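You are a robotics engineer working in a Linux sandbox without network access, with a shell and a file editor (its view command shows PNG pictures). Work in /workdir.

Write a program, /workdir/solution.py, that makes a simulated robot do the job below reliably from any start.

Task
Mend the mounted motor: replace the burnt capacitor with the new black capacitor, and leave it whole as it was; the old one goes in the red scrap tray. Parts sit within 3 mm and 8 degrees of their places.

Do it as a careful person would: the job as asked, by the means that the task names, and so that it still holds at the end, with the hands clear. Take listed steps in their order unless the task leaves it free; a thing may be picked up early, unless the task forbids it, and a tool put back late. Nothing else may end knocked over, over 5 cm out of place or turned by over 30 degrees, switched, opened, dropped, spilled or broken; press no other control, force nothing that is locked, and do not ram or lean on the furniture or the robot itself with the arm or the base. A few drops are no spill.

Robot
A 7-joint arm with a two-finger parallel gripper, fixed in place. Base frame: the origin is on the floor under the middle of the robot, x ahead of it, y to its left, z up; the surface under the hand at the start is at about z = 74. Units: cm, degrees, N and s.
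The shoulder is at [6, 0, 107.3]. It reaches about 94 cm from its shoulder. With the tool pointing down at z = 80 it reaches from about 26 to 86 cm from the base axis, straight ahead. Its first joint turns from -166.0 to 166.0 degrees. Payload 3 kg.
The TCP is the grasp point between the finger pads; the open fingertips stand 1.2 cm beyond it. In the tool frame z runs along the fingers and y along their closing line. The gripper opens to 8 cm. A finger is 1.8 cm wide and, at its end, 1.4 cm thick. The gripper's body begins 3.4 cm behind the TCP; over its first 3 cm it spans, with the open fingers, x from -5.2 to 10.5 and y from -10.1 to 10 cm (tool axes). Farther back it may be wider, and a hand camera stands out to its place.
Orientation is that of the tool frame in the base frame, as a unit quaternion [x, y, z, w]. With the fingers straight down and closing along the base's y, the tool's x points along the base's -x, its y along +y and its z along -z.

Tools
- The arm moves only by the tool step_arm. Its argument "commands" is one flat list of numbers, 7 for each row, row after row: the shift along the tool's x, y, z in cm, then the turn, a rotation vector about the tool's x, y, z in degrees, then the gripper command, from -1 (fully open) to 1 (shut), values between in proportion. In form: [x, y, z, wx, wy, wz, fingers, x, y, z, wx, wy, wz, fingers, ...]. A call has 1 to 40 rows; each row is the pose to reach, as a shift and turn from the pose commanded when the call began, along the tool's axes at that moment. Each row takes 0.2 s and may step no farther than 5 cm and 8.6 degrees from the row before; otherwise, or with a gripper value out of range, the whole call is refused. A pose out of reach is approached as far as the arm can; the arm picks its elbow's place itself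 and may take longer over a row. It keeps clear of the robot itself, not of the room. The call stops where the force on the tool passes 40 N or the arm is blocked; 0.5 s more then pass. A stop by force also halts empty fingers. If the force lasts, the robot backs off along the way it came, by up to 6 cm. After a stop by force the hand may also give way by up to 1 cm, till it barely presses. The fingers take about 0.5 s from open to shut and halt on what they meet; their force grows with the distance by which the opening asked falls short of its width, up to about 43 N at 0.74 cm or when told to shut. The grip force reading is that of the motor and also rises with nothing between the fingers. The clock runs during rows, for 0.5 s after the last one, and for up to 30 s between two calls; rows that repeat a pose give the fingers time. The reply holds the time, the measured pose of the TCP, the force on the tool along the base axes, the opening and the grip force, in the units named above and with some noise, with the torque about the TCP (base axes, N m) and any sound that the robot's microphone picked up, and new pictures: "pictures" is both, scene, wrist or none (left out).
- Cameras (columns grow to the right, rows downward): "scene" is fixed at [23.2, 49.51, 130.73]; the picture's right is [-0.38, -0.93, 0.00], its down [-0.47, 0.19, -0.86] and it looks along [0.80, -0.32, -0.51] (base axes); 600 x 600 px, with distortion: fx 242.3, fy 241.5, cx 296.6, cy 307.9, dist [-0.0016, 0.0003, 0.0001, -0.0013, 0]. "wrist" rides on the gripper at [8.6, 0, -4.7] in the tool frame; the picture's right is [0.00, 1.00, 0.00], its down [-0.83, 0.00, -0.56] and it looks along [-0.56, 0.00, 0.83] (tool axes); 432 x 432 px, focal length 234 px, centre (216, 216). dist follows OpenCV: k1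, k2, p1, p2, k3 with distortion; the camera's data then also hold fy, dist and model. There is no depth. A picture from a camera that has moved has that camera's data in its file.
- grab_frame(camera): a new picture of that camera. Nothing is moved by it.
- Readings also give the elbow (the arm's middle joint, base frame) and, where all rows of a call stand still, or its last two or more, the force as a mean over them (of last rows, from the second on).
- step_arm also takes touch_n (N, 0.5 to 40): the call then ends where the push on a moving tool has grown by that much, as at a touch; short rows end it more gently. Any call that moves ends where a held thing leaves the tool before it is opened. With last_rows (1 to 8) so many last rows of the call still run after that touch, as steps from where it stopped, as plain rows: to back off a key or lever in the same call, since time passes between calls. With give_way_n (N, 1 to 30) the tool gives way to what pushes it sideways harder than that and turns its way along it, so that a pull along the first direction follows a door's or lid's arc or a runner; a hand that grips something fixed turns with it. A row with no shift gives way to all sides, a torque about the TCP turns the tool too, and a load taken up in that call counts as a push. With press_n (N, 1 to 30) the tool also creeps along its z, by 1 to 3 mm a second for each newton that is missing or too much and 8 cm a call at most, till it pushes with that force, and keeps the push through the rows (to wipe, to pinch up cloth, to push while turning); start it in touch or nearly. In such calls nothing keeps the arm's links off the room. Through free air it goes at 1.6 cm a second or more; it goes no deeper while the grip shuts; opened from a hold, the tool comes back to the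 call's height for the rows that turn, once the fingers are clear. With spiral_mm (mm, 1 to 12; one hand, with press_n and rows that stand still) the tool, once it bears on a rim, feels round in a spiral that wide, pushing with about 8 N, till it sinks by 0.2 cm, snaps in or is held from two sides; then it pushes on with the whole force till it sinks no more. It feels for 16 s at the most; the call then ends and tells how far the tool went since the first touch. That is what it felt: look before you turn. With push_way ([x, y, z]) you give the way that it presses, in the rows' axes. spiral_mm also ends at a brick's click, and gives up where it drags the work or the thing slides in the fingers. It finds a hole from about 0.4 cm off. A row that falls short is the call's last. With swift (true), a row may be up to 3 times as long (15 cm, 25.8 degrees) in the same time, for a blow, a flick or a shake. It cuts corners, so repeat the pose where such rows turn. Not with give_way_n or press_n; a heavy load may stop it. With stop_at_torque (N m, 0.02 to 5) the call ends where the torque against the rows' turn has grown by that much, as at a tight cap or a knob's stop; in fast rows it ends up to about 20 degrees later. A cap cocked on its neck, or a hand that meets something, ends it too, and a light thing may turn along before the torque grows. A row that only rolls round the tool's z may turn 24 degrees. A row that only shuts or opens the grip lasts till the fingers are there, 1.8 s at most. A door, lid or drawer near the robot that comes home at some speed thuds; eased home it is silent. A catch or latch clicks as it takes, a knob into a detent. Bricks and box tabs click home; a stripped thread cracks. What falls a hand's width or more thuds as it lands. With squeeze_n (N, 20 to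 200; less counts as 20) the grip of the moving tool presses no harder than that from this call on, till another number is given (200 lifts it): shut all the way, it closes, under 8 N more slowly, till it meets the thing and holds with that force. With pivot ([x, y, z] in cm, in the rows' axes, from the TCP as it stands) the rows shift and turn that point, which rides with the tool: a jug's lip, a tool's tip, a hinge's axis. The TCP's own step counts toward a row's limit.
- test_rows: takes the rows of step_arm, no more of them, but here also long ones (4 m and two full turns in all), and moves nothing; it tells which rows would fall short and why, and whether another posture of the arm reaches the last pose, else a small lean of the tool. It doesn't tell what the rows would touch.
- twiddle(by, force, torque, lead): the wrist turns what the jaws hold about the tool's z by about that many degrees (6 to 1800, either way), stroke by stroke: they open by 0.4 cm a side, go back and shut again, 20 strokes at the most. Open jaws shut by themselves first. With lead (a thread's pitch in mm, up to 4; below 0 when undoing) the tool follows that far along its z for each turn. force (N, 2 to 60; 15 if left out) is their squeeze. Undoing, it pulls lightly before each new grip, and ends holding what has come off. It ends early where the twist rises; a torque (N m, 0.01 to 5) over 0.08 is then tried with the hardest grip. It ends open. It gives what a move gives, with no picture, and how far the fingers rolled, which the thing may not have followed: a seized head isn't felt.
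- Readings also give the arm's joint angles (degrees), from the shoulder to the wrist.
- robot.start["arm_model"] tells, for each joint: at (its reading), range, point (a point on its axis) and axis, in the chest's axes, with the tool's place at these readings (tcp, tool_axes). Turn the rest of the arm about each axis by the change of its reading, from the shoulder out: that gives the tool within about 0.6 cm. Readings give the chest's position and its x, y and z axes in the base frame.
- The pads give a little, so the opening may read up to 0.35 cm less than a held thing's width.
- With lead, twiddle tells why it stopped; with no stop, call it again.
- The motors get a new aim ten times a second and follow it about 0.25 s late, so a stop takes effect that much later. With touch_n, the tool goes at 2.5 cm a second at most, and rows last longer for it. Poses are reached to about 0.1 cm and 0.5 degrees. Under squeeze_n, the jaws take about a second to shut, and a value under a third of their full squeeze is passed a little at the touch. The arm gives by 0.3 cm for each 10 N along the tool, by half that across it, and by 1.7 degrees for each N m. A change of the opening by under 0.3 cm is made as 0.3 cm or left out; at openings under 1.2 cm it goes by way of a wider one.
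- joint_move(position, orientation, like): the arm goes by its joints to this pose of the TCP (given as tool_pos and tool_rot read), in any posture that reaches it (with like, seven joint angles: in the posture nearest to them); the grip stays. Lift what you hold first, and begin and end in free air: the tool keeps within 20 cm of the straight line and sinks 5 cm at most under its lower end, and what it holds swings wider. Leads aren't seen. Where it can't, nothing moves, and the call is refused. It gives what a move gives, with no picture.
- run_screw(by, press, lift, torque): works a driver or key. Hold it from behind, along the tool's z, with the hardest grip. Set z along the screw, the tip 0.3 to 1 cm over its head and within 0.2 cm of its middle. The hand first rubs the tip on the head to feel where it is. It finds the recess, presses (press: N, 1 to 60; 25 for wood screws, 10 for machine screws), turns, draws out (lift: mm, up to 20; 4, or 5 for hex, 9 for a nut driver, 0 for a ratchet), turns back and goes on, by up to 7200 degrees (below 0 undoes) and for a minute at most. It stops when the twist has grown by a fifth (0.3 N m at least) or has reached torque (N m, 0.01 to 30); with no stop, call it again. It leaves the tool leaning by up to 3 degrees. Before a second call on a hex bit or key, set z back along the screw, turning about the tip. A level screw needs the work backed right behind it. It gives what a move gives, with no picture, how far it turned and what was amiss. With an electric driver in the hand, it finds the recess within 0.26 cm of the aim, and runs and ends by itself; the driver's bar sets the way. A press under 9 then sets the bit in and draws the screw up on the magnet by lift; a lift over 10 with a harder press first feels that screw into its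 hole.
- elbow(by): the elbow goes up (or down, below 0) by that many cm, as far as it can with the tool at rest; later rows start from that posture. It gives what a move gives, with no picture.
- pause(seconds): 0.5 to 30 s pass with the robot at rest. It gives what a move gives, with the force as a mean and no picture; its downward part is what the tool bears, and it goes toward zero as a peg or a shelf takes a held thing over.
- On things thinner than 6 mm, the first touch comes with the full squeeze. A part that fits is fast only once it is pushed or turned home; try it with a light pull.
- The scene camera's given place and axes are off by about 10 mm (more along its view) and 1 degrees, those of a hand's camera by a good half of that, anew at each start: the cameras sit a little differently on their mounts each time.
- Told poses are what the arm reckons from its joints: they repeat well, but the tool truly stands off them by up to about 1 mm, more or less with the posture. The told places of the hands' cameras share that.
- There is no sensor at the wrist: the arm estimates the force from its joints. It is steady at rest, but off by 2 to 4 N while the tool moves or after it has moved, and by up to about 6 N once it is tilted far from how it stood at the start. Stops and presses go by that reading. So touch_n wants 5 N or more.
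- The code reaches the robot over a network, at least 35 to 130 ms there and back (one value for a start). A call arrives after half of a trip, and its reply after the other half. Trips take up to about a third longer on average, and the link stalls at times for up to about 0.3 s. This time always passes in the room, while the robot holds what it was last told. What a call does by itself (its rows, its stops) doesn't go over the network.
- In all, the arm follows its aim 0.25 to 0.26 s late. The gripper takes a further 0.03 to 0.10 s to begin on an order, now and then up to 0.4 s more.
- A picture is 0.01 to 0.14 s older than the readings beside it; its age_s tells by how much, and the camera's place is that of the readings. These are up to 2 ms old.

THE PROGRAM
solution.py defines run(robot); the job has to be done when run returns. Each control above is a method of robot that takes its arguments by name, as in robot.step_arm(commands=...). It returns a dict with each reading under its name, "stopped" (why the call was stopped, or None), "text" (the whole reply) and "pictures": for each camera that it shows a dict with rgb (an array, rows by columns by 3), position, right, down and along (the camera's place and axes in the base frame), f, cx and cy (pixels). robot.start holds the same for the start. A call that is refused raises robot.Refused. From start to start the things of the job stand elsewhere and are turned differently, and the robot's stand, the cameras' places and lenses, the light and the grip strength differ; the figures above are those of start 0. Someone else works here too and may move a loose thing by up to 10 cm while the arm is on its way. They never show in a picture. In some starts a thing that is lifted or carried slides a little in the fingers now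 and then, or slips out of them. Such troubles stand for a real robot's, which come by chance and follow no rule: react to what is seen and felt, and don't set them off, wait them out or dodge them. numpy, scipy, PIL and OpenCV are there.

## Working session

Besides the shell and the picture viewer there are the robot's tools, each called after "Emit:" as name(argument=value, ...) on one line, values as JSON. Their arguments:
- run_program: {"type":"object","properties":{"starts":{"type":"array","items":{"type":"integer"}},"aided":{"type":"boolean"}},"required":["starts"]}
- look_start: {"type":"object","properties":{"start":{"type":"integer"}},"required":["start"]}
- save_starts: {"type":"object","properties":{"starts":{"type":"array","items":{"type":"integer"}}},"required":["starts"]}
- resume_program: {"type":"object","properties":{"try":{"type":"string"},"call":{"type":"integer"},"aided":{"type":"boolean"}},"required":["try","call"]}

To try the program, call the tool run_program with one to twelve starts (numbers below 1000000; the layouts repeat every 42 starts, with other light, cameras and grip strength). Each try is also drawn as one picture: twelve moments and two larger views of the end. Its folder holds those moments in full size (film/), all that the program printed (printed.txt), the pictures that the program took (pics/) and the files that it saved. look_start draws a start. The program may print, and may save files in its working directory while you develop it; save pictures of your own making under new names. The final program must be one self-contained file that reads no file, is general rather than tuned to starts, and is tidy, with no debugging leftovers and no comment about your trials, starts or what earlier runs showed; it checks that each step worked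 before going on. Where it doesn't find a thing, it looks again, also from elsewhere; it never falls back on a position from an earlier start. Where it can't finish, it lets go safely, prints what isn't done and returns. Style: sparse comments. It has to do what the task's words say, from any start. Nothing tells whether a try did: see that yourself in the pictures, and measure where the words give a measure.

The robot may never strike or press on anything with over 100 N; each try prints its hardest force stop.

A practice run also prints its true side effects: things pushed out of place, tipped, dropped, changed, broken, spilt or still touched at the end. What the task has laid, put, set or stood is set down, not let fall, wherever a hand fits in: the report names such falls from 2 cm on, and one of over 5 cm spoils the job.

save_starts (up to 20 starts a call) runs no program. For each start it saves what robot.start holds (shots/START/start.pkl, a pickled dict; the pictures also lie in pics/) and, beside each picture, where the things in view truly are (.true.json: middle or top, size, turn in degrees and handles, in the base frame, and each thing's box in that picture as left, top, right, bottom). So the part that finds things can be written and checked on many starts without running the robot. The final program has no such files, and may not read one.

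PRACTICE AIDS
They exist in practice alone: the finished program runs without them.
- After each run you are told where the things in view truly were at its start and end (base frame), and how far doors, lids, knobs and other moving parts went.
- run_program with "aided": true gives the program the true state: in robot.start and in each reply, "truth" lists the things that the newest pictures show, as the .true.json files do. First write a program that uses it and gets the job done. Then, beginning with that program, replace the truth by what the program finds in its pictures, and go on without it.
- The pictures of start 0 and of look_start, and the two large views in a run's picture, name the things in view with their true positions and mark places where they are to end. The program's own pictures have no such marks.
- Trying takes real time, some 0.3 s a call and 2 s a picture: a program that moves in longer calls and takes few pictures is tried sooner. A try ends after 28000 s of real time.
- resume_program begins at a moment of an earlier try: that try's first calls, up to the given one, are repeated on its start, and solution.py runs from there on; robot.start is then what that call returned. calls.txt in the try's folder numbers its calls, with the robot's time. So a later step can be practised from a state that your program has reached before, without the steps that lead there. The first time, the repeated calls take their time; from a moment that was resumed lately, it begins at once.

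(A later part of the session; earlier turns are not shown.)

```bash
cd /workdir && cat src/b2_bench.py src/b3_parts.py
```

```text
def find_plate(views):
    """The likeliest place of the motor's plate: a bluish oblong with wood round it."""
    inside = shell([8, 4, 0], 0.8) + [4.5, 0, 0.4]
    inside = inside[(inside[:, 0] < -2.5) | (abs(inside[:, 1]) > 3.5)]
    around = np.r_[grid([-5], np.arange(-4, 4.1, 0.4), [0]), grid(np.arange(-4, 9.0), [-5.6, 5.6], [0])]
    spots = grid(np.arange(-20, 90.0), np.arange(-90, 90.0), [TABLE_Z])
    blues = [blur(ramp(view.pale, 0.4, 0.8), 1.5) for view in views]
    spots = spots[lookup(blur(blues[-1], 12), views[-1].project(spots)) > 0.15]
    best = 0.0, None
    for yaw in range(-80, 81, 5) if len(spots) else ():
        places = poses(np.c_[spots, yaw + bearing(poses(np.c_[spots, 0 * spots])), 0 * spots[:, :2]])
        score = 0
        for view, blue in zip(views, blues):
            pixels = view.project(apply(places, inside))
            score += (np.sqrt(lookup(blue, pixels).mean(1)) * (1 - lookup(view.wood, pixels).mean(1)) ** 3
                      * lookup(view.wood, view.project(apply(places, around))).mean(1)) / len(views)
        if score.max() > best[0]:
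            best = score.max(), places[score.argmax()]
    return best


def find_edges(image, pixels, normals, reach):
    """How far along each normal the image falls most steeply, and by how much."""
    steps = np.arange(-reach - 1, reach + 1.01, 0.25)
    profile = lookup(image, pixels[:, None] + normals[:, None] * steps[:, None])
    fall = profile[:, :-8] - profile[:, 8:]
    steps, peak = steps[4:-4], fall.argmax(1)
    weight = np.maximum(fall - 0.6 * fall.max(1, keepdims=True), 0) * (abs(steps - steps[peak, None]) < 2) + 1e-9
    return weight @ steps / weight.sum(1), fall.max(1)


def landmarks(width):
    """Edges as points, outward normals and directions: the plate's, the block's holes' and the fingertips'."""
    plate = [[x, 4.5 * side, 0.4, 0, side, 0] for x in np.arange(-3, 12.1, 0.5) for side in (1, -1)]
    plate += [[4.5 + 8.5 * side, y, 0.4, side, 0, 0] for y in np.arange(-3.5, 3.6, 0.25) for side in (1, -1)]
    circle = [(np.cos(turn), np.sin(turn)) for turn in np.radians(range(0, 360, 30))]
    holes = [[-3 + 0.31 * c, y + 0.31 * s, 1.1, c, s, 0] for y in (-13.4, -11.6) for c, s in circle]
    tips = [[0.9, side * (width / 2 + y), 1.0, 0, 0, 1] for y in np.arange(0.3, 0.8, 0.04) for side in (1, -1)]
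    groups = zip(map(np.array, (plate, holes, tips)), ([0, 0, 1], [0, 0, 1], [1, 0, 0]))
    return [(rows[:, :3], rows[:, 3:], np.cross(rows[:, 3:], up)) for rows, up in groups]


def calibrate(views, bench):
    """Fits the camera's seat on the hand and the bench's pose; also counts the points that fit on the holes."""
    spread = np.array([0.8, 0.8, 0.8, 1, 1, 1, 3, 3, 0.1, 10, 0.02, 0.03, 0.06])
    marks = [(view, kind, *group) for view in views for kind, group in enumerate(landmarks(view.width))]

    def frame(p, view, kind):
        return inv(view.told @ pose(*p[:6])) @ (view.tool if kind == 2 else bench @ pose(*p[6:10]))

    def misfits(p):
        return [((view.pixels(apply(frame(p, view, kind), points + p[10 + kind] * normals)) - found) * way).sum(1)
                for view, kind, points, normals, found, way in matches]

    p = np.zeros(13)
    for reach in (18, 12, 6, 3, 2, 1.5):
        matches = []
        for view, kind, points, normals, along in marks:
            local, marked = frame(p, view, kind), points + p[10 + kind] * normals
            pixels = view.pixels(apply(local, marked))
            way = (view.pixels(apply(local, marked + 0.1 * along)) - pixels)[:, ::-1] * [1, -1]
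            way /= norm(way, axis=1, keepdims=True)
            image = -view.plain.mean(2) if kind else blur(view.plain[..., 2] - view.plain[..., 0], 0.6)
            shift, fall = find_edges(image, pixels, way, (reach, min(reach, 2.5), 3 * reach)[kind])
            found = pixels + way * shift[:, None]
            keep = (fall > 0.08) & (lookup(view.wood, found + 4 * way) > 0.5) & (kind == 0 or reach < 6)
            if kind == 0:
                eye = inv(local)[:3, 3]
                tall = [box(np.eye(4), [-2.3, -3.1, 0.5], [2.3, 3.1, 5.8]), box(np.eye(4), [5.7, -3.3, 0.5], [12.3, 3.3, 6])]
                keep &= (((eye - points) * normals).sum(1) < 2) & (free_share(eye, points, tall) == 1)
            matches.append((view, kind, points[keep], normals[keep], found[keep], way[keep]))
        p = least_squares(lambda q: np.concatenate(misfits(q) + [0.3 * q / spread]), p,
                          loss="cauchy", f_scale=max(reach / 5, 0.4), x_scale=spread).x
    calibrate.info = p, misfits(p), matches
    return pose(*p[:6]), bench @ pose(*p[6:10]), (abs(np.concatenate(misfits(p)[1::3])) < 0.8).sum()
# The print on both broad faces of a capacitor, in cells of 0.8 by 1 mm.
LABEL = """
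......................................
...-++......+++++-...........-++++++-.
..++#+......+#----....--...-.-##----..
..--#+......##++-.....+#-.+#--#+......
....#+......##+##+....+#-.+#--##++++..
....#+......--.-##....+#-.+#--##++++..
...-#+-..--.++--##....+#--+#--#+......
..+####+-#+.+####-....-##++#--#+......
..-----..-....--........-.............
......................................
......................................
......................................
......................................
....--.---..--...--..--...--...----...
...-##-#++-++#+..+#.-#-..-##-.+#+++-..
...++#-###-#--#...#+++...+#++.#+......
..+#+#+--+##++#...+##-...####-++..-...
..--+#-###++##+...-##...-#--#+-###+...
........--..--..................--....
......................................
""".split()
LABEL_POINTS = np.float32([[1, 0.08 * (column - 18.5), 1.05 - 0.1 * line] for line in range(20) for column in range(38)])
LABEL_INK = np.float32([".-+#".index(cell) for cell in "".join(LABEL)])
LABEL_INK = (LABEL_INK - LABEL_INK.mean()) / LABEL_INK.std()


UPRIGHT, FLAT, ON_EDGE, UPSIDE_DOWN = (0, 0), (-90, 0), (0, 90), (0, 180)


class Part:
    """A loose part: a block with rounded upright edges, z towards its top, y along its width."""

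    def __init__(self, name, half, radius, colour, twins, rests, seat=0.0, pins=0.0, label=0.0):
        self.name, self.half, self.colour, self.twins, self.rests = name, np.array(half), colour, twins, rests
        self.seat, self.pins, self.label = seat, pins, label
        self.pose, self.left = None, None
        self.extents = [(-self.half, self.half)] + [([-0.1, -1, -half[2] - pins], [0.1, 1, 0])] * bool(pins)
        self.points = np.float32(np.concatenate([apply(T, shell(half, 0.5)) for T, half in self.boxes(np.eye(4)).values()]))
        self.corners = np.concatenate([apply(T, shell(half, 99)) for T, half in self.boxes(np.eye(4)).values()])
        x, y, z = self.half - (0.03 if label else 0)
        cut = 0.586 * radius
        corners = np.array([[x, cut - y], [x, y - cut], [x - cut, y], [cut - x, y]])
        corners = np.c_[np.r_[corners, -corners], np.zeros(8)]
        ways = np.roll(corners, -1, 0) - corners
        outward = np.cross(ways, [0, 0, 1]) / norm(ways, axis=1, keepdims=True)
        up, step = np.array([0, 0, z]), np.sqrt(np.mean(half)) / 4.5

        def cells(length):
            count = int(np.ceil(length / step))
            return (np.arange(count) + 0.5) / count

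        def patch(origin, a, b, normal):
            shares = grid(cells(norm(a)), cells(norm(b)))
            return [[*(origin + s @ [a, b]), *normal, norm(a) * norm(b) / len(shares)] for s in shares]

        def line(origin, way, *normals):
            shares = cells(1.5 * norm(way))
            return [[*(origin + s * way), *way / len(shares), *normals[0], *normals[1]] for s in shares]

        faces, edges = [], []
        for k, (corner, way, normal) in enumerate(zip(corners, ways, outward)):
            faces += patch(corner - up, way, 2 * up, normal)
            edges += line(corner - up, 2 * up, normal, outward[k - 1])
            edges += line(corner + up, way, normal, up / z) + line(corner - up, way, normal, -up / z)
        for side in (1, -1):
            faces += patch(np.array([cut / 4 - x, cut / 4 - y, side * z]), [2 * x - cut / 2, 0, 0], [0, 2 * y - cut / 2, 0], [0, 0, side])
        self.faces, self.edges = np.float32(faces), np.float32(edges)
        self.area = self.faces[:, 6].sum() / 4

    def boxes(self, T):
        return {f"{self.name} {k}": box(T, *extent) for k, extent in enumerate(self.extents)}

    def bottom(self, T):
        """Height of the lowest point."""
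        return apply(T, self.corners)[..., 2].min(-1)


def black(view, body):
    neutral = ramp(abs(view.green + 0.05), 0.3, 0.18) * ramp(view.warm, -0.8, -0.6)
    return ramp(view.pale, 0.12, 0.35) * neutral, ramp(body, -0.6, -1.2) * neutral


def brown(view, body):
    dark = ramp(body - cv2.medianBlur(np.uint8(50 * view.light + 170), 101) / np.float32(50) + 3.4, -0.2, -0.6)
    unpainted = ramp(view.green, -0.3, -0.18) * ramp(view.warm, -0.55, -0.35)
    foreign = np.maximum(ramp(view.pale, 0.12, 0.35), dark) * unpainted
    return foreign, np.maximum(foreign, 0.8) * unpainted * ramp(body, -0.4, -1.0)


def grey(view, body):
    foreign = ramp(view.pale, 0.08, 0.28) * ramp(abs(view.green + 0.05), 0.3, 0.18)
    return foreign, foreign * ramp(view.pale, 0.8, 0.65) * ramp(body, -1.6, -1.1)


def red(view, body):
    return (ramp(view.green, -0.15, -0.3) * ramp(view.warm, 0.2, 0.5),) * 2


class Evidence:
    """What a view says about the pose of a part near a place, given the boxes of all else that is known."""

    def __init__(self, view, part, place, known):
        self.view, self.part = view, part
        self.distance = norm(place - view.camera[:3, 3])
        self.scale = view.focal / self.distance
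        size = int(0.2 * self.scale) * 2 + 3
        body = cv2.morphologyEx(view.light, cv2.MORPH_OPEN, np.ones((size, size)))
        foreign, alike = part.colour(view, body)
        near = view.nearness(known.values(), 0.12)
        unsure = view.nearness([b for name, b in known.items() if name.split()[0] in part.twins], 0.12)
        fingers = view.nearness(finger_boxes(view.tool, view.width), 0.12)
        plate = (near > 0) & (near == view.nearness([known["plate"]], 0.12))
        if plate.any():
            warmer, lighter = (c - np.percentile(c[plate], 35) for c in (view.warm, view.light))
            alike = alike * np.where(plate, np.maximum(ramp(warmer, 0.1, 0.22), ramp(lighter, 0.1, 0.3)), 1)
        area = np.where(near > 0, 0.6 * (2 * alike - 1), foreign * (1.3 + 0.7 * alike) - 1) * (unsure + fingers == 0)
        smooth = blur(view.plain, 0.6)
        across, down = (cv2.Sobel(smooth, -1, *order) / 8 for order in ((1, 0), (0, 1)))
        turned = np.dstack([(across ** 2 - down ** 2).mean(2), 2 * (across * down).mean(2)])
        power = norm(turned, axis=2)
        strongest = np.sqrt(cv2.dilate(power, np.ones((5, 5)))) + 0.012 * blur(smooth.mean(2), 2) + 0.004
        self.near = np.maximum(near, fingers)
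        self.sharp = np.float32(np.dstack([area, turned / strongest[..., None] ** 2, np.minimum(view.light - body, 1.2)]))
        self.focus(0)

    def focus(self, softness):
        sigma = softness * self.scale
        self.image = blur(self.sharp, sigma) if sigma > 0.5 else self.sharp
        self.gain, self.fill = np.sqrt(1 + sigma ** 2), 0.25 + 3 * softness

    def read(self, local):
        pixels = self.view.pixels(local)
        return pixels, lookup(self.image, pixels), lookup(self.near, pixels) * local[..., 2] < 1

    def terms(self, places):
        """How well the outline is filled, the edges are met and the label is matched, for a stack of poses."""
        local = np.float32(inv(self.view.camera) @ places)
        eye = -(local[:, None, :3, 3] @ local[:, :3, :3])[:, 0]
        faces, edges = self.part.faces, self.part.edges

        def facing(points, normals):
            return eye @ normals.T - (points * normals).sum(1)

        points = apply(local, faces[:, :3])
        _, values, seen = self.read(points)
        weight = np.maximum(facing(faces[:, :3], faces[:, 3:6]), 0) * faces[:, 6] / np.maximum(points[..., 2], 1) ** 3
        filled = (weight * values[..., 0] * seen).sum(1) * self.distance ** 2 / self.part.area

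        pixels, values, seen = self.read(apply(local, edges[:, :3]))
        du, dv = np.moveaxis(self.view.pixels(apply(local, edges[:, :3] + edges[:, 3:6])) - pixels, -1, 0)
        one, other = facing(edges[:, :3], edges[:, 6:9]), facing(edges[:, :3], edges[:, 9:])
        weight = (one * other < 0) + 0.5 * ramp(np.minimum(one, other), 0.05 * self.distance, 0.25 * self.distance) * (edges[:, 11] != 0)
        length = np.hypot(du, dv) + 1e-6
        met = self.gain * (values[..., 1] * (dv ** 2 - du ** 2) - values[..., 2] * 2 * du * dv) / length - 0.2 * length
        met = (weight * met * seen).sum(1) / (2 * np.sqrt(self.part.area) * self.scale)

        if not self.part.label:
            return filled, met, 0 * met
        local[:, :3, :2] *= np.sign(eye[:, :1, None])
        _, values, seen = self.read(apply(local, LABEL_POINTS))
        ink = (values[..., 3] - values[..., 3].mean(1, keepdims=True)) * seen
        matched = ink @ LABEL_INK / np.sqrt((ink ** 2).mean(1) + 0.003) / len(LABEL_INK)
        return filled, met, self.part.label * matched * ramp((abs(eye[:, 0]) - 1) / norm(eye, axis=1), 0.1, 0.5)


def judge(evidence, places):
    return np.concatenate([np.mean([np.dot([e.fill, 1, 1], e.terms(places[k:k + 300])) for e in evidence], 0)
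                           for k in range(0, len(places), 300)])


def refine(evidence, place, spread, axes=np.eye(4), softness=(0.25, 0.12, 0)):
    """Improves a pose by a shrinking random search; spread is in cm and degrees along the given axes."""
    random = np.random.default_rng(0)
    part, spread = evidence[0].part, np.array(spread, float)
    pivot = pose(*place[:3, 3])
    pivot[:3, :3] = axes[:3, :3]
    mean, scatter = np.zeros(6), np.eye(6)
    for level in softness:
        for e in evidence:
            e.focus(level)
        for _ in range(5):
            steps = random.multivariate_normal(mean, scatter, 25 * np.count_nonzero(spread))
            places = pivot @ poses(steps * spread) @ inv(pivot) @ place
            scores = judge(evidence, places) - 2 * np.maximum(TABLE_Z - 0.15 - part.bottom(places), 0)
            best = steps[np.argsort(-scores)[:len(steps) // 7]]
            scatter = 0.3 * scatter + 0.7 * (best - mean).T @ (best - mean) / len(best)
            mean = best.mean(0)
    place = pivot @ pose(*mean * spread) @ inv(pivot) @ place
    return np.mean([np.dot([0.6, 1, 1], e.terms(place[None])) for e in evidence]), place


def best_of(fits):
    return max(fits, key=lambda fit: fit[0], default=(0.0, None))


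def track(evidence, place, spreads, axes=np.eye(4)):
    """Fits a pose that is thought to be known; each wider spread counts only where it fits clearly better."""
    best = refine(evidence, place, np.divide(spreads[0], 4), axes, (0.05, 0))
    for spread in spreads:
        fit = refine(evidence, refine(evidence, place, spread, axes)[1], np.divide(spread, 4), axes, (0, 0))
        best = fit if fit[0] > best[0] + 0.12 else best
    return best


def support(spots, known):
    """The height of what is known to be under each spot."""
    height = np.full(len(spots), TABLE_Z)
    for T, half in known.values():
        over = (abs(apply(inv(T), spots)[:, :2]) < half[:2]).all(1)
        height[over] = np.maximum(height[over], T[2, 3] + half[2])
    return height


def settle_fit(evidence, place):
    """Fits a pose that rests level, and a leaning one where that fits clearly better."""
    level = refine(evidence, place, [0.4, 0.4, 0, 6, 0, 0])
    if len(evidence[0].part.rests) == 1:
        return level
    free = refine(evidence, level[1], [0.4, 0.4, 0.4, 8, 10, 10])
    free = refine(evidence, free[1], [0.15, 0.15, 0.15, 3, 3, 3], softness=(0.1, 0))
    return free if free[0] > level[0] + 0.1 else level


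def gather(part, views, known, spot):
    """The evidence of the three nearest views that show a spot."""
    views = [view for view in views if view.shows(spot, 0.6 * part.half.max())]
    views.sort(key=lambda view: norm(view.camera[:3, 3] - spot))
    return [Evidence(view, part, spot, known) for view in views[:3]]


def search(part, views, known, spots, hints=()):
    """The best fitting pose of a part near any of the spots or hinted poses, with its score."""
    spots = np.c_[spots[:, :2], support(spots, known) + part.half.min()]
    evidence = [Evidence(view, part, spots.mean(0), known) for view in views]
    heat = sum(lookup(blur(e.sharp[..., 0].clip(-0.3), 0.5 * part.half.mean() * e.scale), e.view.project(spots)) for e in evidence)
    offsets = np.linspace(-1, 1, 5) * 0.6 * part.half.max()
    guesses = []
    for _ in range(3):
        spot, warmth = spots[heat.argmax()], heat.max()
        heat[norm(spots - spot, axis=1) < 2 * part.half.max()] = -1
        evidence = gather(part, views, known, spot) if warmth > 0.05 else []
        for e in evidence:
            e.focus(0.25)
        for pitch, roll in part.rests if evidence else ():
            yaws = range(0, 360 if pitch or roll % 180 else 180, 15)
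            places = poses(grid(spot[0] + offsets, spot[1] + offsets, [0], yaws, [pitch], [roll]))
            places[:, 2, 3] = support(places[:, :3, 3], known) - part.bottom(places)
            scores = judge(evidence, places)
            for _ in range(3):
                best = places[scores.argmax()]
                guesses.append((scores.max(), best, evidence))
                scores[(places[:, :3, :3] * best[:3, :3]).sum((1, 2)) > 2] = -9
    guesses.sort(key=lambda guess: -guess[0])
    guesses = [(place, evidence) for _, place, evidence in guesses[:7]]
    guesses += [(place, gather(part, views, known, place[:3, 3])) for place in hints]
    guesses = [(refine(evidence, place, [0.4, 0.4, 0.2, 6, 5, 5])[0], place, evidence) for place, evidence in guesses if evidence]
    guesses.sort(key=lambda guess: -guess[0])
    return best_of([settle_fit(evidence, place) for _, place, evidence in guesses[:3]])


def make_parts():
    fallen = FLAT, ON_EDGE, UPSIDE_DOWN
    new = Part("new capacitor", (1.0, 1.9, 1.5), 0.15, black, ("motor", "hub", "burnt", "cover"), fallen, 3.4, pins=0.9, label=1.0)
    old = Part("burnt capacitor", (1.0, 1.9, 1.5), 0.15, brown, ("motor", "hub", "new", "cover", "block"), fallen, 3.4, pins=0.9, label=0.5)
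    cover = Part("cover", (2.0, 2.8, 2.35), 0.5, grey, ("motor", "hub", "shaft", "socket", "flange"), (UPRIGHT, FLAT, ON_EDGE), 3.15)
    tray = Part("tray", (5.45, 4.95, 1.5), 1.2, red, (), (UPRIGHT,))
    tray.extents = [([-5.5, -5, -1.5], [5.5, 5, -1.1]), ([-5.5, -5, -1.5], [-5.2, 5, 1.5]), ([5.2, -5, -1.5], [5.5, 5, 1.5]),
                    ([-5.5, -5, -1.5], [5.5, -4.7, 1.5]), ([-5.5, 4.7, -1.5], [5.5, 5, 1.5])]
    return new, old, cover, tray
```

```bash
cd /workdir && cat src/c_arm.py src/d_room.py
```

```text
class Setback(Exception):
    """A step went wrong and may be tried again."""


def wrist_angles(T):
    """Yaw, pitch and roll of the tool, the yaw unwrapped to the range of the last joint."""
    yaw, pitch, roll = angles(T @ DOWN)
    middle = bearing(T) + 45
    return np.array([middle + (yaw - middle + 180) % 360 - 180, pitch, roll])


def between(A, B, step, turn=7.5):
    """The poses on the way from A to B."""
    a, b = np.r_[A[:3, 3], wrist_angles(A)], np.r_[B[:3, 3], wrist_angles(B)]
    sweep = np.hypot(abs(b[3] - a[3]) + abs(b[5] - a[5]), b[4] - a[4])
    count = int(np.ceil(max(norm(b[:3] - a[:3]) / step, sweep / turn, 1)))
    return [hand(*(a + (b - a) * k / count)) for k in range(1, count + 1)]


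def row(start, T, fingers):
    step = inv(start) @ T
    return [*step[:3, 3], *Rotation.from_matrix(step[:3, :3]).as_rotvec(degrees=True), fingers]


class Arm:
    def __init__(self, robot):
        self.robot = robot
        self.fingers = -1.0
        self.held = None
        self.read(robot.start)

    def read(self, reply):
        self.reply = reply
        self.pose = pose(*reply["tool_pos"])
        self.pose[:3, :3] = Rotation.from_quat(reply["tool_rot"]).as_matrix()
        self.width = reply["gripper_width"]

    def send(self, rows, **options):
        try:
            self.read(self.robot.step_arm(commands=[float(v) for r in rows for v in r], **options))
        except self.robot.Refused as refusal:
            raise Setback(f"a move was refused ({refusal})")
        if self.held and ("left" in (self.reply["stopped"] or "") or self.width < self.held - 0.6):
            self.held = None
            raise Setback("the part slipped out of the fingers")
        return self.reply["stopped"]

    def follow(self, poses, **options):
        """Runs through the poses; returns why the arm stopped early, if it did."""
        while poses:
            count = 1
            while count < min(len(poses), 40) and gap(self.pose, poses[count])[1] < 165:
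                count += 1
            stopped = self.send([row(self.pose, T, self.fingers) for T in poses[:count]], **options)
            if stopped:
                return stopped
            poses = poses[count:]
        return None

    def move(self, *stations, step=4.0):
        poses = []
        for A, B in zip((self.pose,) + stations, stations):
            poses += between(A, B, step) + [B]
        stopped = self.follow(poses)
        if stopped or gap(self.pose, stations[-1])[0] > 1.0:
            raise Setback(f"the arm did not arrive: {stopped}")

    def settle(self, T):
        for _ in range(3):
            far, turn = gap(self.pose, T)
            if far < 0.06 and turn < 0.3:
                break
            self.follow(between(self.pose, T, 1.0) + [T])

    def feel(self, T, slack, step=0.4):
        """Moves slowly towards T until something is touched; tells whether it came within slack of T."""
        for _ in range(2):
            self.follow(between(self.pose, T, step, 2.0) + [T], touch_n=7)
            if gap(self.pose, T)[0] < slack:
                return True
        return False

    def press(self, force, rows, **options):
        """Pushes straight down; tells whether something snapped in."""
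        way = [float(v) for v in -self.pose[2, :3]]
        self.send([[0] * 6 + [self.fingers]] * rows, press_n=force, push_way=way, **options)
        return "snap" in str(self.reply.get("heard"))

    def open(self, width=8.0):
        self.held = None
        self.fingers = 1 - width / 4
        self.send([[0] * 6 + [self.fingers]] * 2)

    def shut(self, width):
        self.fingers = 1.0
        self.send([[0] * 6 + [1.0]] * 3)
        if abs(self.width - width + 0.1) > 0.4:
            raise Setback(f"the fingers closed to {self.width} cm instead of {width} cm")
        self.held = self.width

    def reaches(self, T):
        rows = [row(self.pose, station, self.fingers) for station in between(self.pose, T, 10, 30)]
        return "would fall short" not in self.robot.test_rows(commands=[float(v) for r in rows for v in r])

    def raise_elbow(self):
        """Brings the elbow back over the arm if it has swung aside."""
        if abs(self.reply["joint angles"][2]) > 20:
            self.read(self.robot.elbow(by=25))
def hand_points(*widths):
    """Points on the hand, in the tool's frame: fingers, body, camera and wrist."""
    tool = np.eye(4)
    pieces = [(piece, 0.5) for width in widths for piece in finger_boxes(tool, width)]
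    pieces += [(box(tool, [-4.5, -10.1, -4.4], [4.5, 10.1, -3.4]), 1.0), (box(tool, [-5.3, -10.1, -10], [5.3, 10.1, -4.6]), 1.3),
               (box(tool, [5, -2.2, -10], [10.5, 2.2, -5.5]), 1.3), (box(LENS, [-2.2, -1.4, -2.6], [2.2, 1.4, 0]), 1.0),
               (box(tool, [-6, -6, -28], [6, 6, -10]), 2.0)]
    return np.float32(np.concatenate([apply(T, shell(half, spacing)) for (T, half), spacing in pieces]))


def disc(radius):
    return cv2.getStructuringElement(cv2.MORPH_ELLIPSE, (2 * round(radius / CELL) + 1,) * 2)


class Room:
    """The table about the bench as a map of heights: known things by their boxes, all else by where no wood shows."""

    def __init__(self, bench):
        self.corner, self.count = bench[:2, 3] - 50, round(100 / CELL)
        axis = (np.arange(self.count) + 0.5) * CELL
        self.cells = grid(self.corner[0] + axis, self.corner[1] + axis, [TABLE_Z]).reshape(self.count, self.count, 3)
        self.bare = np.zeros((self.count, self.count), np.uint8)
        self.front = apply(inv(bench), self.cells)[..., 0] < -20

    def note(self, view):
        wood = cv2.morphologyEx(view.wood, cv2.MORPH_OPEN, np.ones((5, 5)))
        wood[view.nearness(finger_boxes(view.tool, view.width), 0.7) > 0] = 0
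        steep = norm(self.cells - view.camera[:3, 3], axis=2) < 2.2 * (view.camera[2, 3] - TABLE_Z)
        self.bare |= (lookup(wood, view.project(self.cells)) > 0.5) & steep

    def index(self, points):
        return tuple(np.moveaxis(np.clip((points[..., :2] - self.corner) / CELL, 0, self.count - 1).astype(int), -1, 0))

    def tops(self, boxes, margin):
        """The heights of the boxes above the table, widened by a margin."""
        height = np.zeros(self.bare.shape, np.float32)
        for T, half in boxes:
            window = tuple(slice(k.min(), k.max() + 1) for k in self.index(apply(T, shell(half, 99))))
            share = free_share(T[:3, 3] + [0, 0, 1e4], self.cells[window], [(T, half)])
            height[window] = np.maximum(height[window], (1 - share) * 1e4)
        return cv2.dilate(height + 0.15 * (height > 0), disc(margin))

    def heights(self, boxes, margin):
        """The same with the clutter, which is taken to be the higher the wider it is."""
        self.bare |= self.tops(boxes, 1.0) > 0
        _, patches, sizes, _ = cv2.connectedComponentsWithStats(cv2.dilate(self.bare, disc(0.4)))
        table = (self.bare > 0) & (sizes[patches, cv2.CC_STAT_AREA] * CELL ** 2 > 100)
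        clutter = cv2.morphologyEx(np.uint8(~table & ~self.front), cv2.MORPH_OPEN, disc(0.15))
        height = np.minimum(0.3 * clutter + 3 * CELL * cv2.distanceTransform(clutter, cv2.DIST_L2, 3), 28)
        return np.maximum(cv2.dilate(np.float32(height), disc(margin)), self.tops(boxes, margin))

    def spare(self, heights, places, points):
        """For each pose of a stack, how far the points could sink before they touch."""
        spare = [np.zeros(0)]
        for k in range(0, len(places), 500):
            moved = apply(np.float32(places[k:k + 500]), points)
            spare.append((moved[..., 2] - heights[self.index(moved)]).min(1) - TABLE_Z)
        return np.concatenate(spare)

    def vacant(self, boxes, spots, radius):
        """Which spots have bare table all round them."""
        taken = np.uint8(self.heights(boxes, 0) > 0) | (cv2.morphologyEx(self.bare, cv2.MORPH_CLOSE, disc(0.3)) == 0)
        return cv2.distanceTransform(1 - taken, cv2.DIST_L2, 3)[self.index(spots)] * CELL > radius

    def route(self, heights, A, B, points, lowest):
        """Stations from A to B: up, across at the lowest clear height, perhaps with a bend, and down."""
        way = B[:2, 3] - A[:2, 3]
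        aside = np.array([way[1], -way[0]]) / max(norm(way), 8)
        routes = []
        for bend in (0, 4, -4, 8, -8, 13, -13):
            middle = hand(*(A[:2, 3] + B[:2, 3]) / 2 + bend * aside, (A[2, 3] + B[2, 3]) / 2, *(wrist_angles(A) + wrist_angles(B)) / 2)
            path = np.array([A] + between(A, middle, 0.7, 3) + between(middle, B, 0.7, 3))
            height = max(lowest, (path[:, 2, 3] - self.spare(heights, path, points)).max() + 0.5)
            stations = [raised(T, max(height - T[2, 3], 0)) for T in ([A, middle, B] if bend else [A, B])]
            routes.append((height + 0.2 * abs(bend), stations))
        return min(routes, key=lambda route: route[0])[1]
```

```bash
cd /workdir && cat src/e_plan.py
```

```text
BLOCK = pose(-3, -12.5, 2.6)


def make_grasps(part):
    """Ways to hold a part: the tool's poses in its frame, the widths between the pads, and the costs."""
    ways = [(pose(), 1, 0), (pose(yaw=90), 0, 6)] + [(pose(roll=90), 2, 15)] * bool(part.pins)
    turns = poses(grid([0], [0], [0], [0, 180], [0], [0]))[:, None] @ poses(grid([0], [0], [0], [0], range(0, 360, 2), [0])) @ DOWN
    grasps, widths, costs = [], [], []
    for turn, across, cost in ways:
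        for shares in grid(*[[0, 0.4, -0.4, 0.62, -0.62]] * 2):
            shares = np.insert(shares, across, 0)
            tools = pose(*shares * part.half - [0, 0, part.pins / 2 * (across == 2)]) @ turn @ turns.reshape(-1, 4, 4)
            off = norm(shares + 0.45 * tools[:, :3, 2], axis=1)
            grasps.append(tools[off < 0.6])
            costs.append(cost + 8 * off[off < 0.6] ** 2)
            widths.append(np.full(len(costs[-1]), 2 * part.half[across] + part.pins * (across == 2)))
    return [np.concatenate(column) for column in (grasps, widths, costs)]


def strain(tools, most_lean):
    """The cost of each pose of the tool to the wrist; infinite beyond its range."""
    lean = np.degrees(np.arccos(np.clip(-tools[:, 2, 2], -1, 1)))
    yaw = (np.degrees(np.arctan2(-tools[:, 1, 0], -tools[:, 0, 0])) - bearing(tools) + 135) % 360 - 135
    fine = (lean <= most_lean) & (yaw > -100) & (yaw < 190) & ((lean < 31) | (abs(yaw) < 80))
    return np.where(fine, 0.08 * lean + 0.03 * np.maximum(abs(yaw) - 45, 0), np.inf)


def looking(spot, distance, yaw, pitch):
    """The tool's pose that has a spot in the middle of the picture."""
    return hand(*spot, yaw, pitch) @ pose(*-LENS[:3, 3] - distance * LENS[:3, 2])


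def lean_of(T):
    return np.degrees(np.arccos(min(abs(T[2, 2]), 1)))


def levelled(part, T):
    """The pose in which a part comes to rest when it is let go almost level."""
    axis = abs(T[2, :3]).argmax()
    level = T.copy()
    level[:3, :3] = Rotation.from_rotvec(np.cross(T[:3, axis] * np.sign(T[2, axis]), [0, 0, 1])).as_matrix() @ T[:3, :3]
    return raised(level, part.bottom(T) - part.bottom(level))


def from_line(points, start, end):
    share = np.clip((points - start) @ (end - start) / norm(end - start) ** 2, 0, 1)
    return norm(points - start - share[:, None] * (end - start), axis=1)


class Goal:
    """Poses in which a part may be left on a level floor; spots, yaws, pitches and spins each come with a cost."""

    def __init__(self, kind, part, frame, floor, spots, yaws, pitches, spins):
        choices = [np.reshape(choice, (-1, columns)) for choice, columns in zip((spots, yaws, pitches, spins), (3, 2, 2, 2))]
        picks = grid(*[np.arange(len(choice)) for choice in choices])
        spot, yaw, pitch, spin = (choice[pick] for choice, pick in zip(choices, picks.T))
        self.kind, self.most_lean = kind, 14 if kind == "seat" else 60
        self.costs = np.float64(spot[:, -1] + yaw[:, -1] + pitch[:, -1] + spin[:, -1])
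        self.places = np.tile(frame, (len(picks), 1, 1))
        if len(picks):
            zero = np.zeros(len(picks))
            self.places = frame @ poses(np.c_[spot[:, :2], zero, yaw[:, 0], pitch[:, 0], zero])
            self.places = self.places @ poses(np.c_[zero, zero, zero, spin[:, 0], zero, zero])
            self.places[:, 2, 3] += floor - part.bottom(self.places)


def priced(values, best=0.0, rate=0.0):
    return [[value, rate * abs(value - best)] for value in values]


class Planner:
    """Chooses how to take a part and where to leave it."""

    def __init__(self, arm, room, bench, tray, part, others):
        self.arm, self.room, self.bench, self.tray, self.part, self.others = arm, room, bench, tray, part, others
        self.maps = [room.heights(others, margin) for margin in (0.7, 0.25)]
        self.refused = []

    def spots(self, spots, costs, count):
        """The cheapest spots of the bench's frame that are free, with their costs."""
        radius = norm(self.part.half[1:]) + 1.0
        costs = np.where(self.room.vacant(self.others, apply(self.bench, spots), radius), costs, np.inf)
        best = np.argsort(costs)[:min(count, np.count_nonzero(costs < np.inf))]
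        return np.c_[spots[best, :2], costs[best]]

    def parking(self):
        """Near the socket, but out of the way of the hand at the block and of the way to the tray."""
        spots = grid(np.arange(-20, 7, 1.5), np.arange(-21, 20, 1.5), [0])
        tray = apply(inv(self.bench), self.tray[:3, 3]) * [1, 1, 0]
        by_block = (spots[:, 1] < 2.5) & (spots[:, 0] > -21)
        return self.spots(spots, norm(spots - [-4, 0, 0], axis=1) + 15 * by_block + 8 * (from_line(spots, np.zeros(3), tray) < 5.5), 25)

    def staging(self):
        """Where the hand has room to take the part at a slant."""
        spots = grid(np.arange(-19, -8, 2.0), np.arange(-24, 20, 3.0), [0])
        tools = self.bench @ poses(np.c_[spots, 0 * spots]) @ hand(0.6, 0, 2.0, 0, 52)
        costs = self.crowding(tools, hand_points(8)) + 0.25 * abs(norm(tools[:, :2, 3] - SHOULDER, axis=1) - 45)
        return self.spots(spots, costs + 0.1 * norm(tools[:, :2, 3] - self.arm.pose[:2, 3], axis=1), 4)

    def goals(self, aim):
        """The aim, and after it the poses from which the aim may be easier to reach."""
        part, bench = self.part, self.bench
        level, either, all_round = priced([0]), priced([0, 180]), priced(range(0, 360, 30))
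        if aim == "seat":
            yield Goal("seat", part, bench, part.bottom(bench @ pose(z=part.seat)), [0, 0, 0], level, level, priced([0, 180], 0, 0.01))
        if aim == "tray":
            pitches = priced([20, 24, 28, 36, 45, 60, 75, 90, 105], 90, 0.15) + [[180, 10]]
            yield Goal("tray", part, self.tray, TABLE_Z + 0.4, [0, 0, 0], all_round, pitches, priced([0, 90, 180, 270]))
        elif aim and part.pins:
            yield Goal("block", part, bench, part.bottom(bench @ BLOCK), [*BLOCK[:2, 3], 0], priced([0, 6, -6], 0, 1),
                       priced([0, 2, -2, 4, -4, 7, -7], 0, 0.7), either)
        elif aim:
            yield Goal("park", part, bench, TABLE_Z, self.parking(), priced(range(-90, 91, 30), 0, 0.05),
                       priced([0, 10, -10], 0, 0.5), priced([0, 90, 180, 270]))
        spots, square = self.staging(), priced([0, 25, -25], 0, 0.15)
        flat = priced(range(60, 121, 10), 90, 0.25)
        yield Goal("table", part, bench, TABLE_Z, spots, square, flat, either)
        yield Goal("table", part, bench, TABLE_Z, spots[:2], all_round, flat + [[45, 12], [12, 20]] * bool(part.pins), either)
        yield Goal("table", part, bench, TABLE_Z, spots, square, priced([90, 180]), priced([0, 90, 180, 270]))

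    def crowding(self, tools, points, extra=0):
        """The cost of how near the hand comes to things; infinite where it would touch."""
        wide, narrow = (np.maximum(heights, extra) for heights in self.maps)
        cost = np.full(len(tools), np.inf)
        rest = np.flatnonzero(self.room.spare(narrow, tools, points[::11]) > 0.04)
        for heights, surcharge in ((narrow, 5), (wide, 0)):
            spare = self.room.spare(heights, tools[rest], points)
            rest, spare = rest[spare > 0.04], spare[spare > 0.04]
            cost[rest] = np.minimum(cost[rest], surcharge + 10 * np.maximum(0.4 - spare, 0))
        return cost

    def reaches(self, T):
        if any(far < 3 and turn < 12 for far, turn in (gap(T, other) for other in self.refused)):
            return False
        if not self.arm.reaches(T):
            self.refused.append(T)
            return False
        return True

    def picks(self, most_lean):
        """The clear ways to take the part where it is: tool poses, grasps, widths, openings and costs."""
        part, found = self.part, []
        grasps, widths, costs = make_grasps(part)
        own = self.room.tops(part.boxes(part.pose).values(), 0.25)
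        for skew, play, surcharge in ((0, 1.8, 0), (0, 1.1, 4), (12, 2.2, 12), (-12, 2.2, 12)):
            tools = part.pose @ grasps @ pose(roll=skew)
            cost = costs + surcharge + strain(tools, most_lean)
            if skew:
                cost[abs(tools[:, 2, 1]) > abs((part.pose @ grasps)[:, 2, 1]) - 0.15] = np.inf
            for width in np.unique(widths):
                some = (widths == width) & (cost < np.inf)
                cost[some] += self.crowding(tools[some], hand_points(min(width + play, 8)), own)
            found.append([column[cost < np.inf] for column in (tools, grasps, widths, np.minimum(widths + play, 8), cost)])
        return [np.concatenate(column) for column in zip(*found)]

    def pairs(self, goal, tools, grasps, widths, costs):
        """Yields a grasp's number and a place for the part that go together, the cheapest first."""
        upright = -goal.places[:, 2, :3] @ grasps[:, :3, 2].T > np.cos(np.radians(goal.most_lean))
        places, ways = np.nonzero(upright)
        ends = goal.places[places] @ grasps[ways]
        turn = norm(ends[:, :3, 1] - tools[ways, :3, 1], axis=1)
        total = costs[ways] + goal.costs[places] + strain(ends, goal.most_lean) + 3 * turn
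        order = np.argsort(total)[:np.count_nonzero(total < np.inf)]
        for batch in np.split(order, range(3000, len(order), 3000)):
            for width in np.unique(widths[ways[batch]]):
                some = batch[widths[ways[batch]] == width]
                total[some] += self.crowding(ends[some], hand_points(width, width + RELEASE))
            for k in batch[np.argsort(total[batch])]:
                if total[k] < np.inf:
                    yield ways[k], goal.places[places[k]]

    def choose_pick(self, aim, most_lean):
        """The tool's pose, the grasp, the width and the opening for the first goal that can be served."""
        tools, grasps, widths, openings, costs = self.picks(most_lean)
        for goal in self.goals(aim):
            for way, place in self.pairs(goal, tools, grasps, widths, costs):
                if self.reaches(tools[way]) and self.reaches(place @ grasps[way]):
                    return tools[way], grasps[way], widths[way], openings[way]
        raise Setback(f"there is no way to take the {self.part.name}")

    def choose_place(self, aim, grasp, width):
        for goal in self.goals(aim):
            for _, place in self.pairs(goal, self.arm.pose[None], grasp[None], np.array([width]), np.zeros(1)):
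                if self.reaches(place @ grasp):
                    return goal.kind, place
        raise Setback(f"there is no place to put the {self.part.name} down")
```

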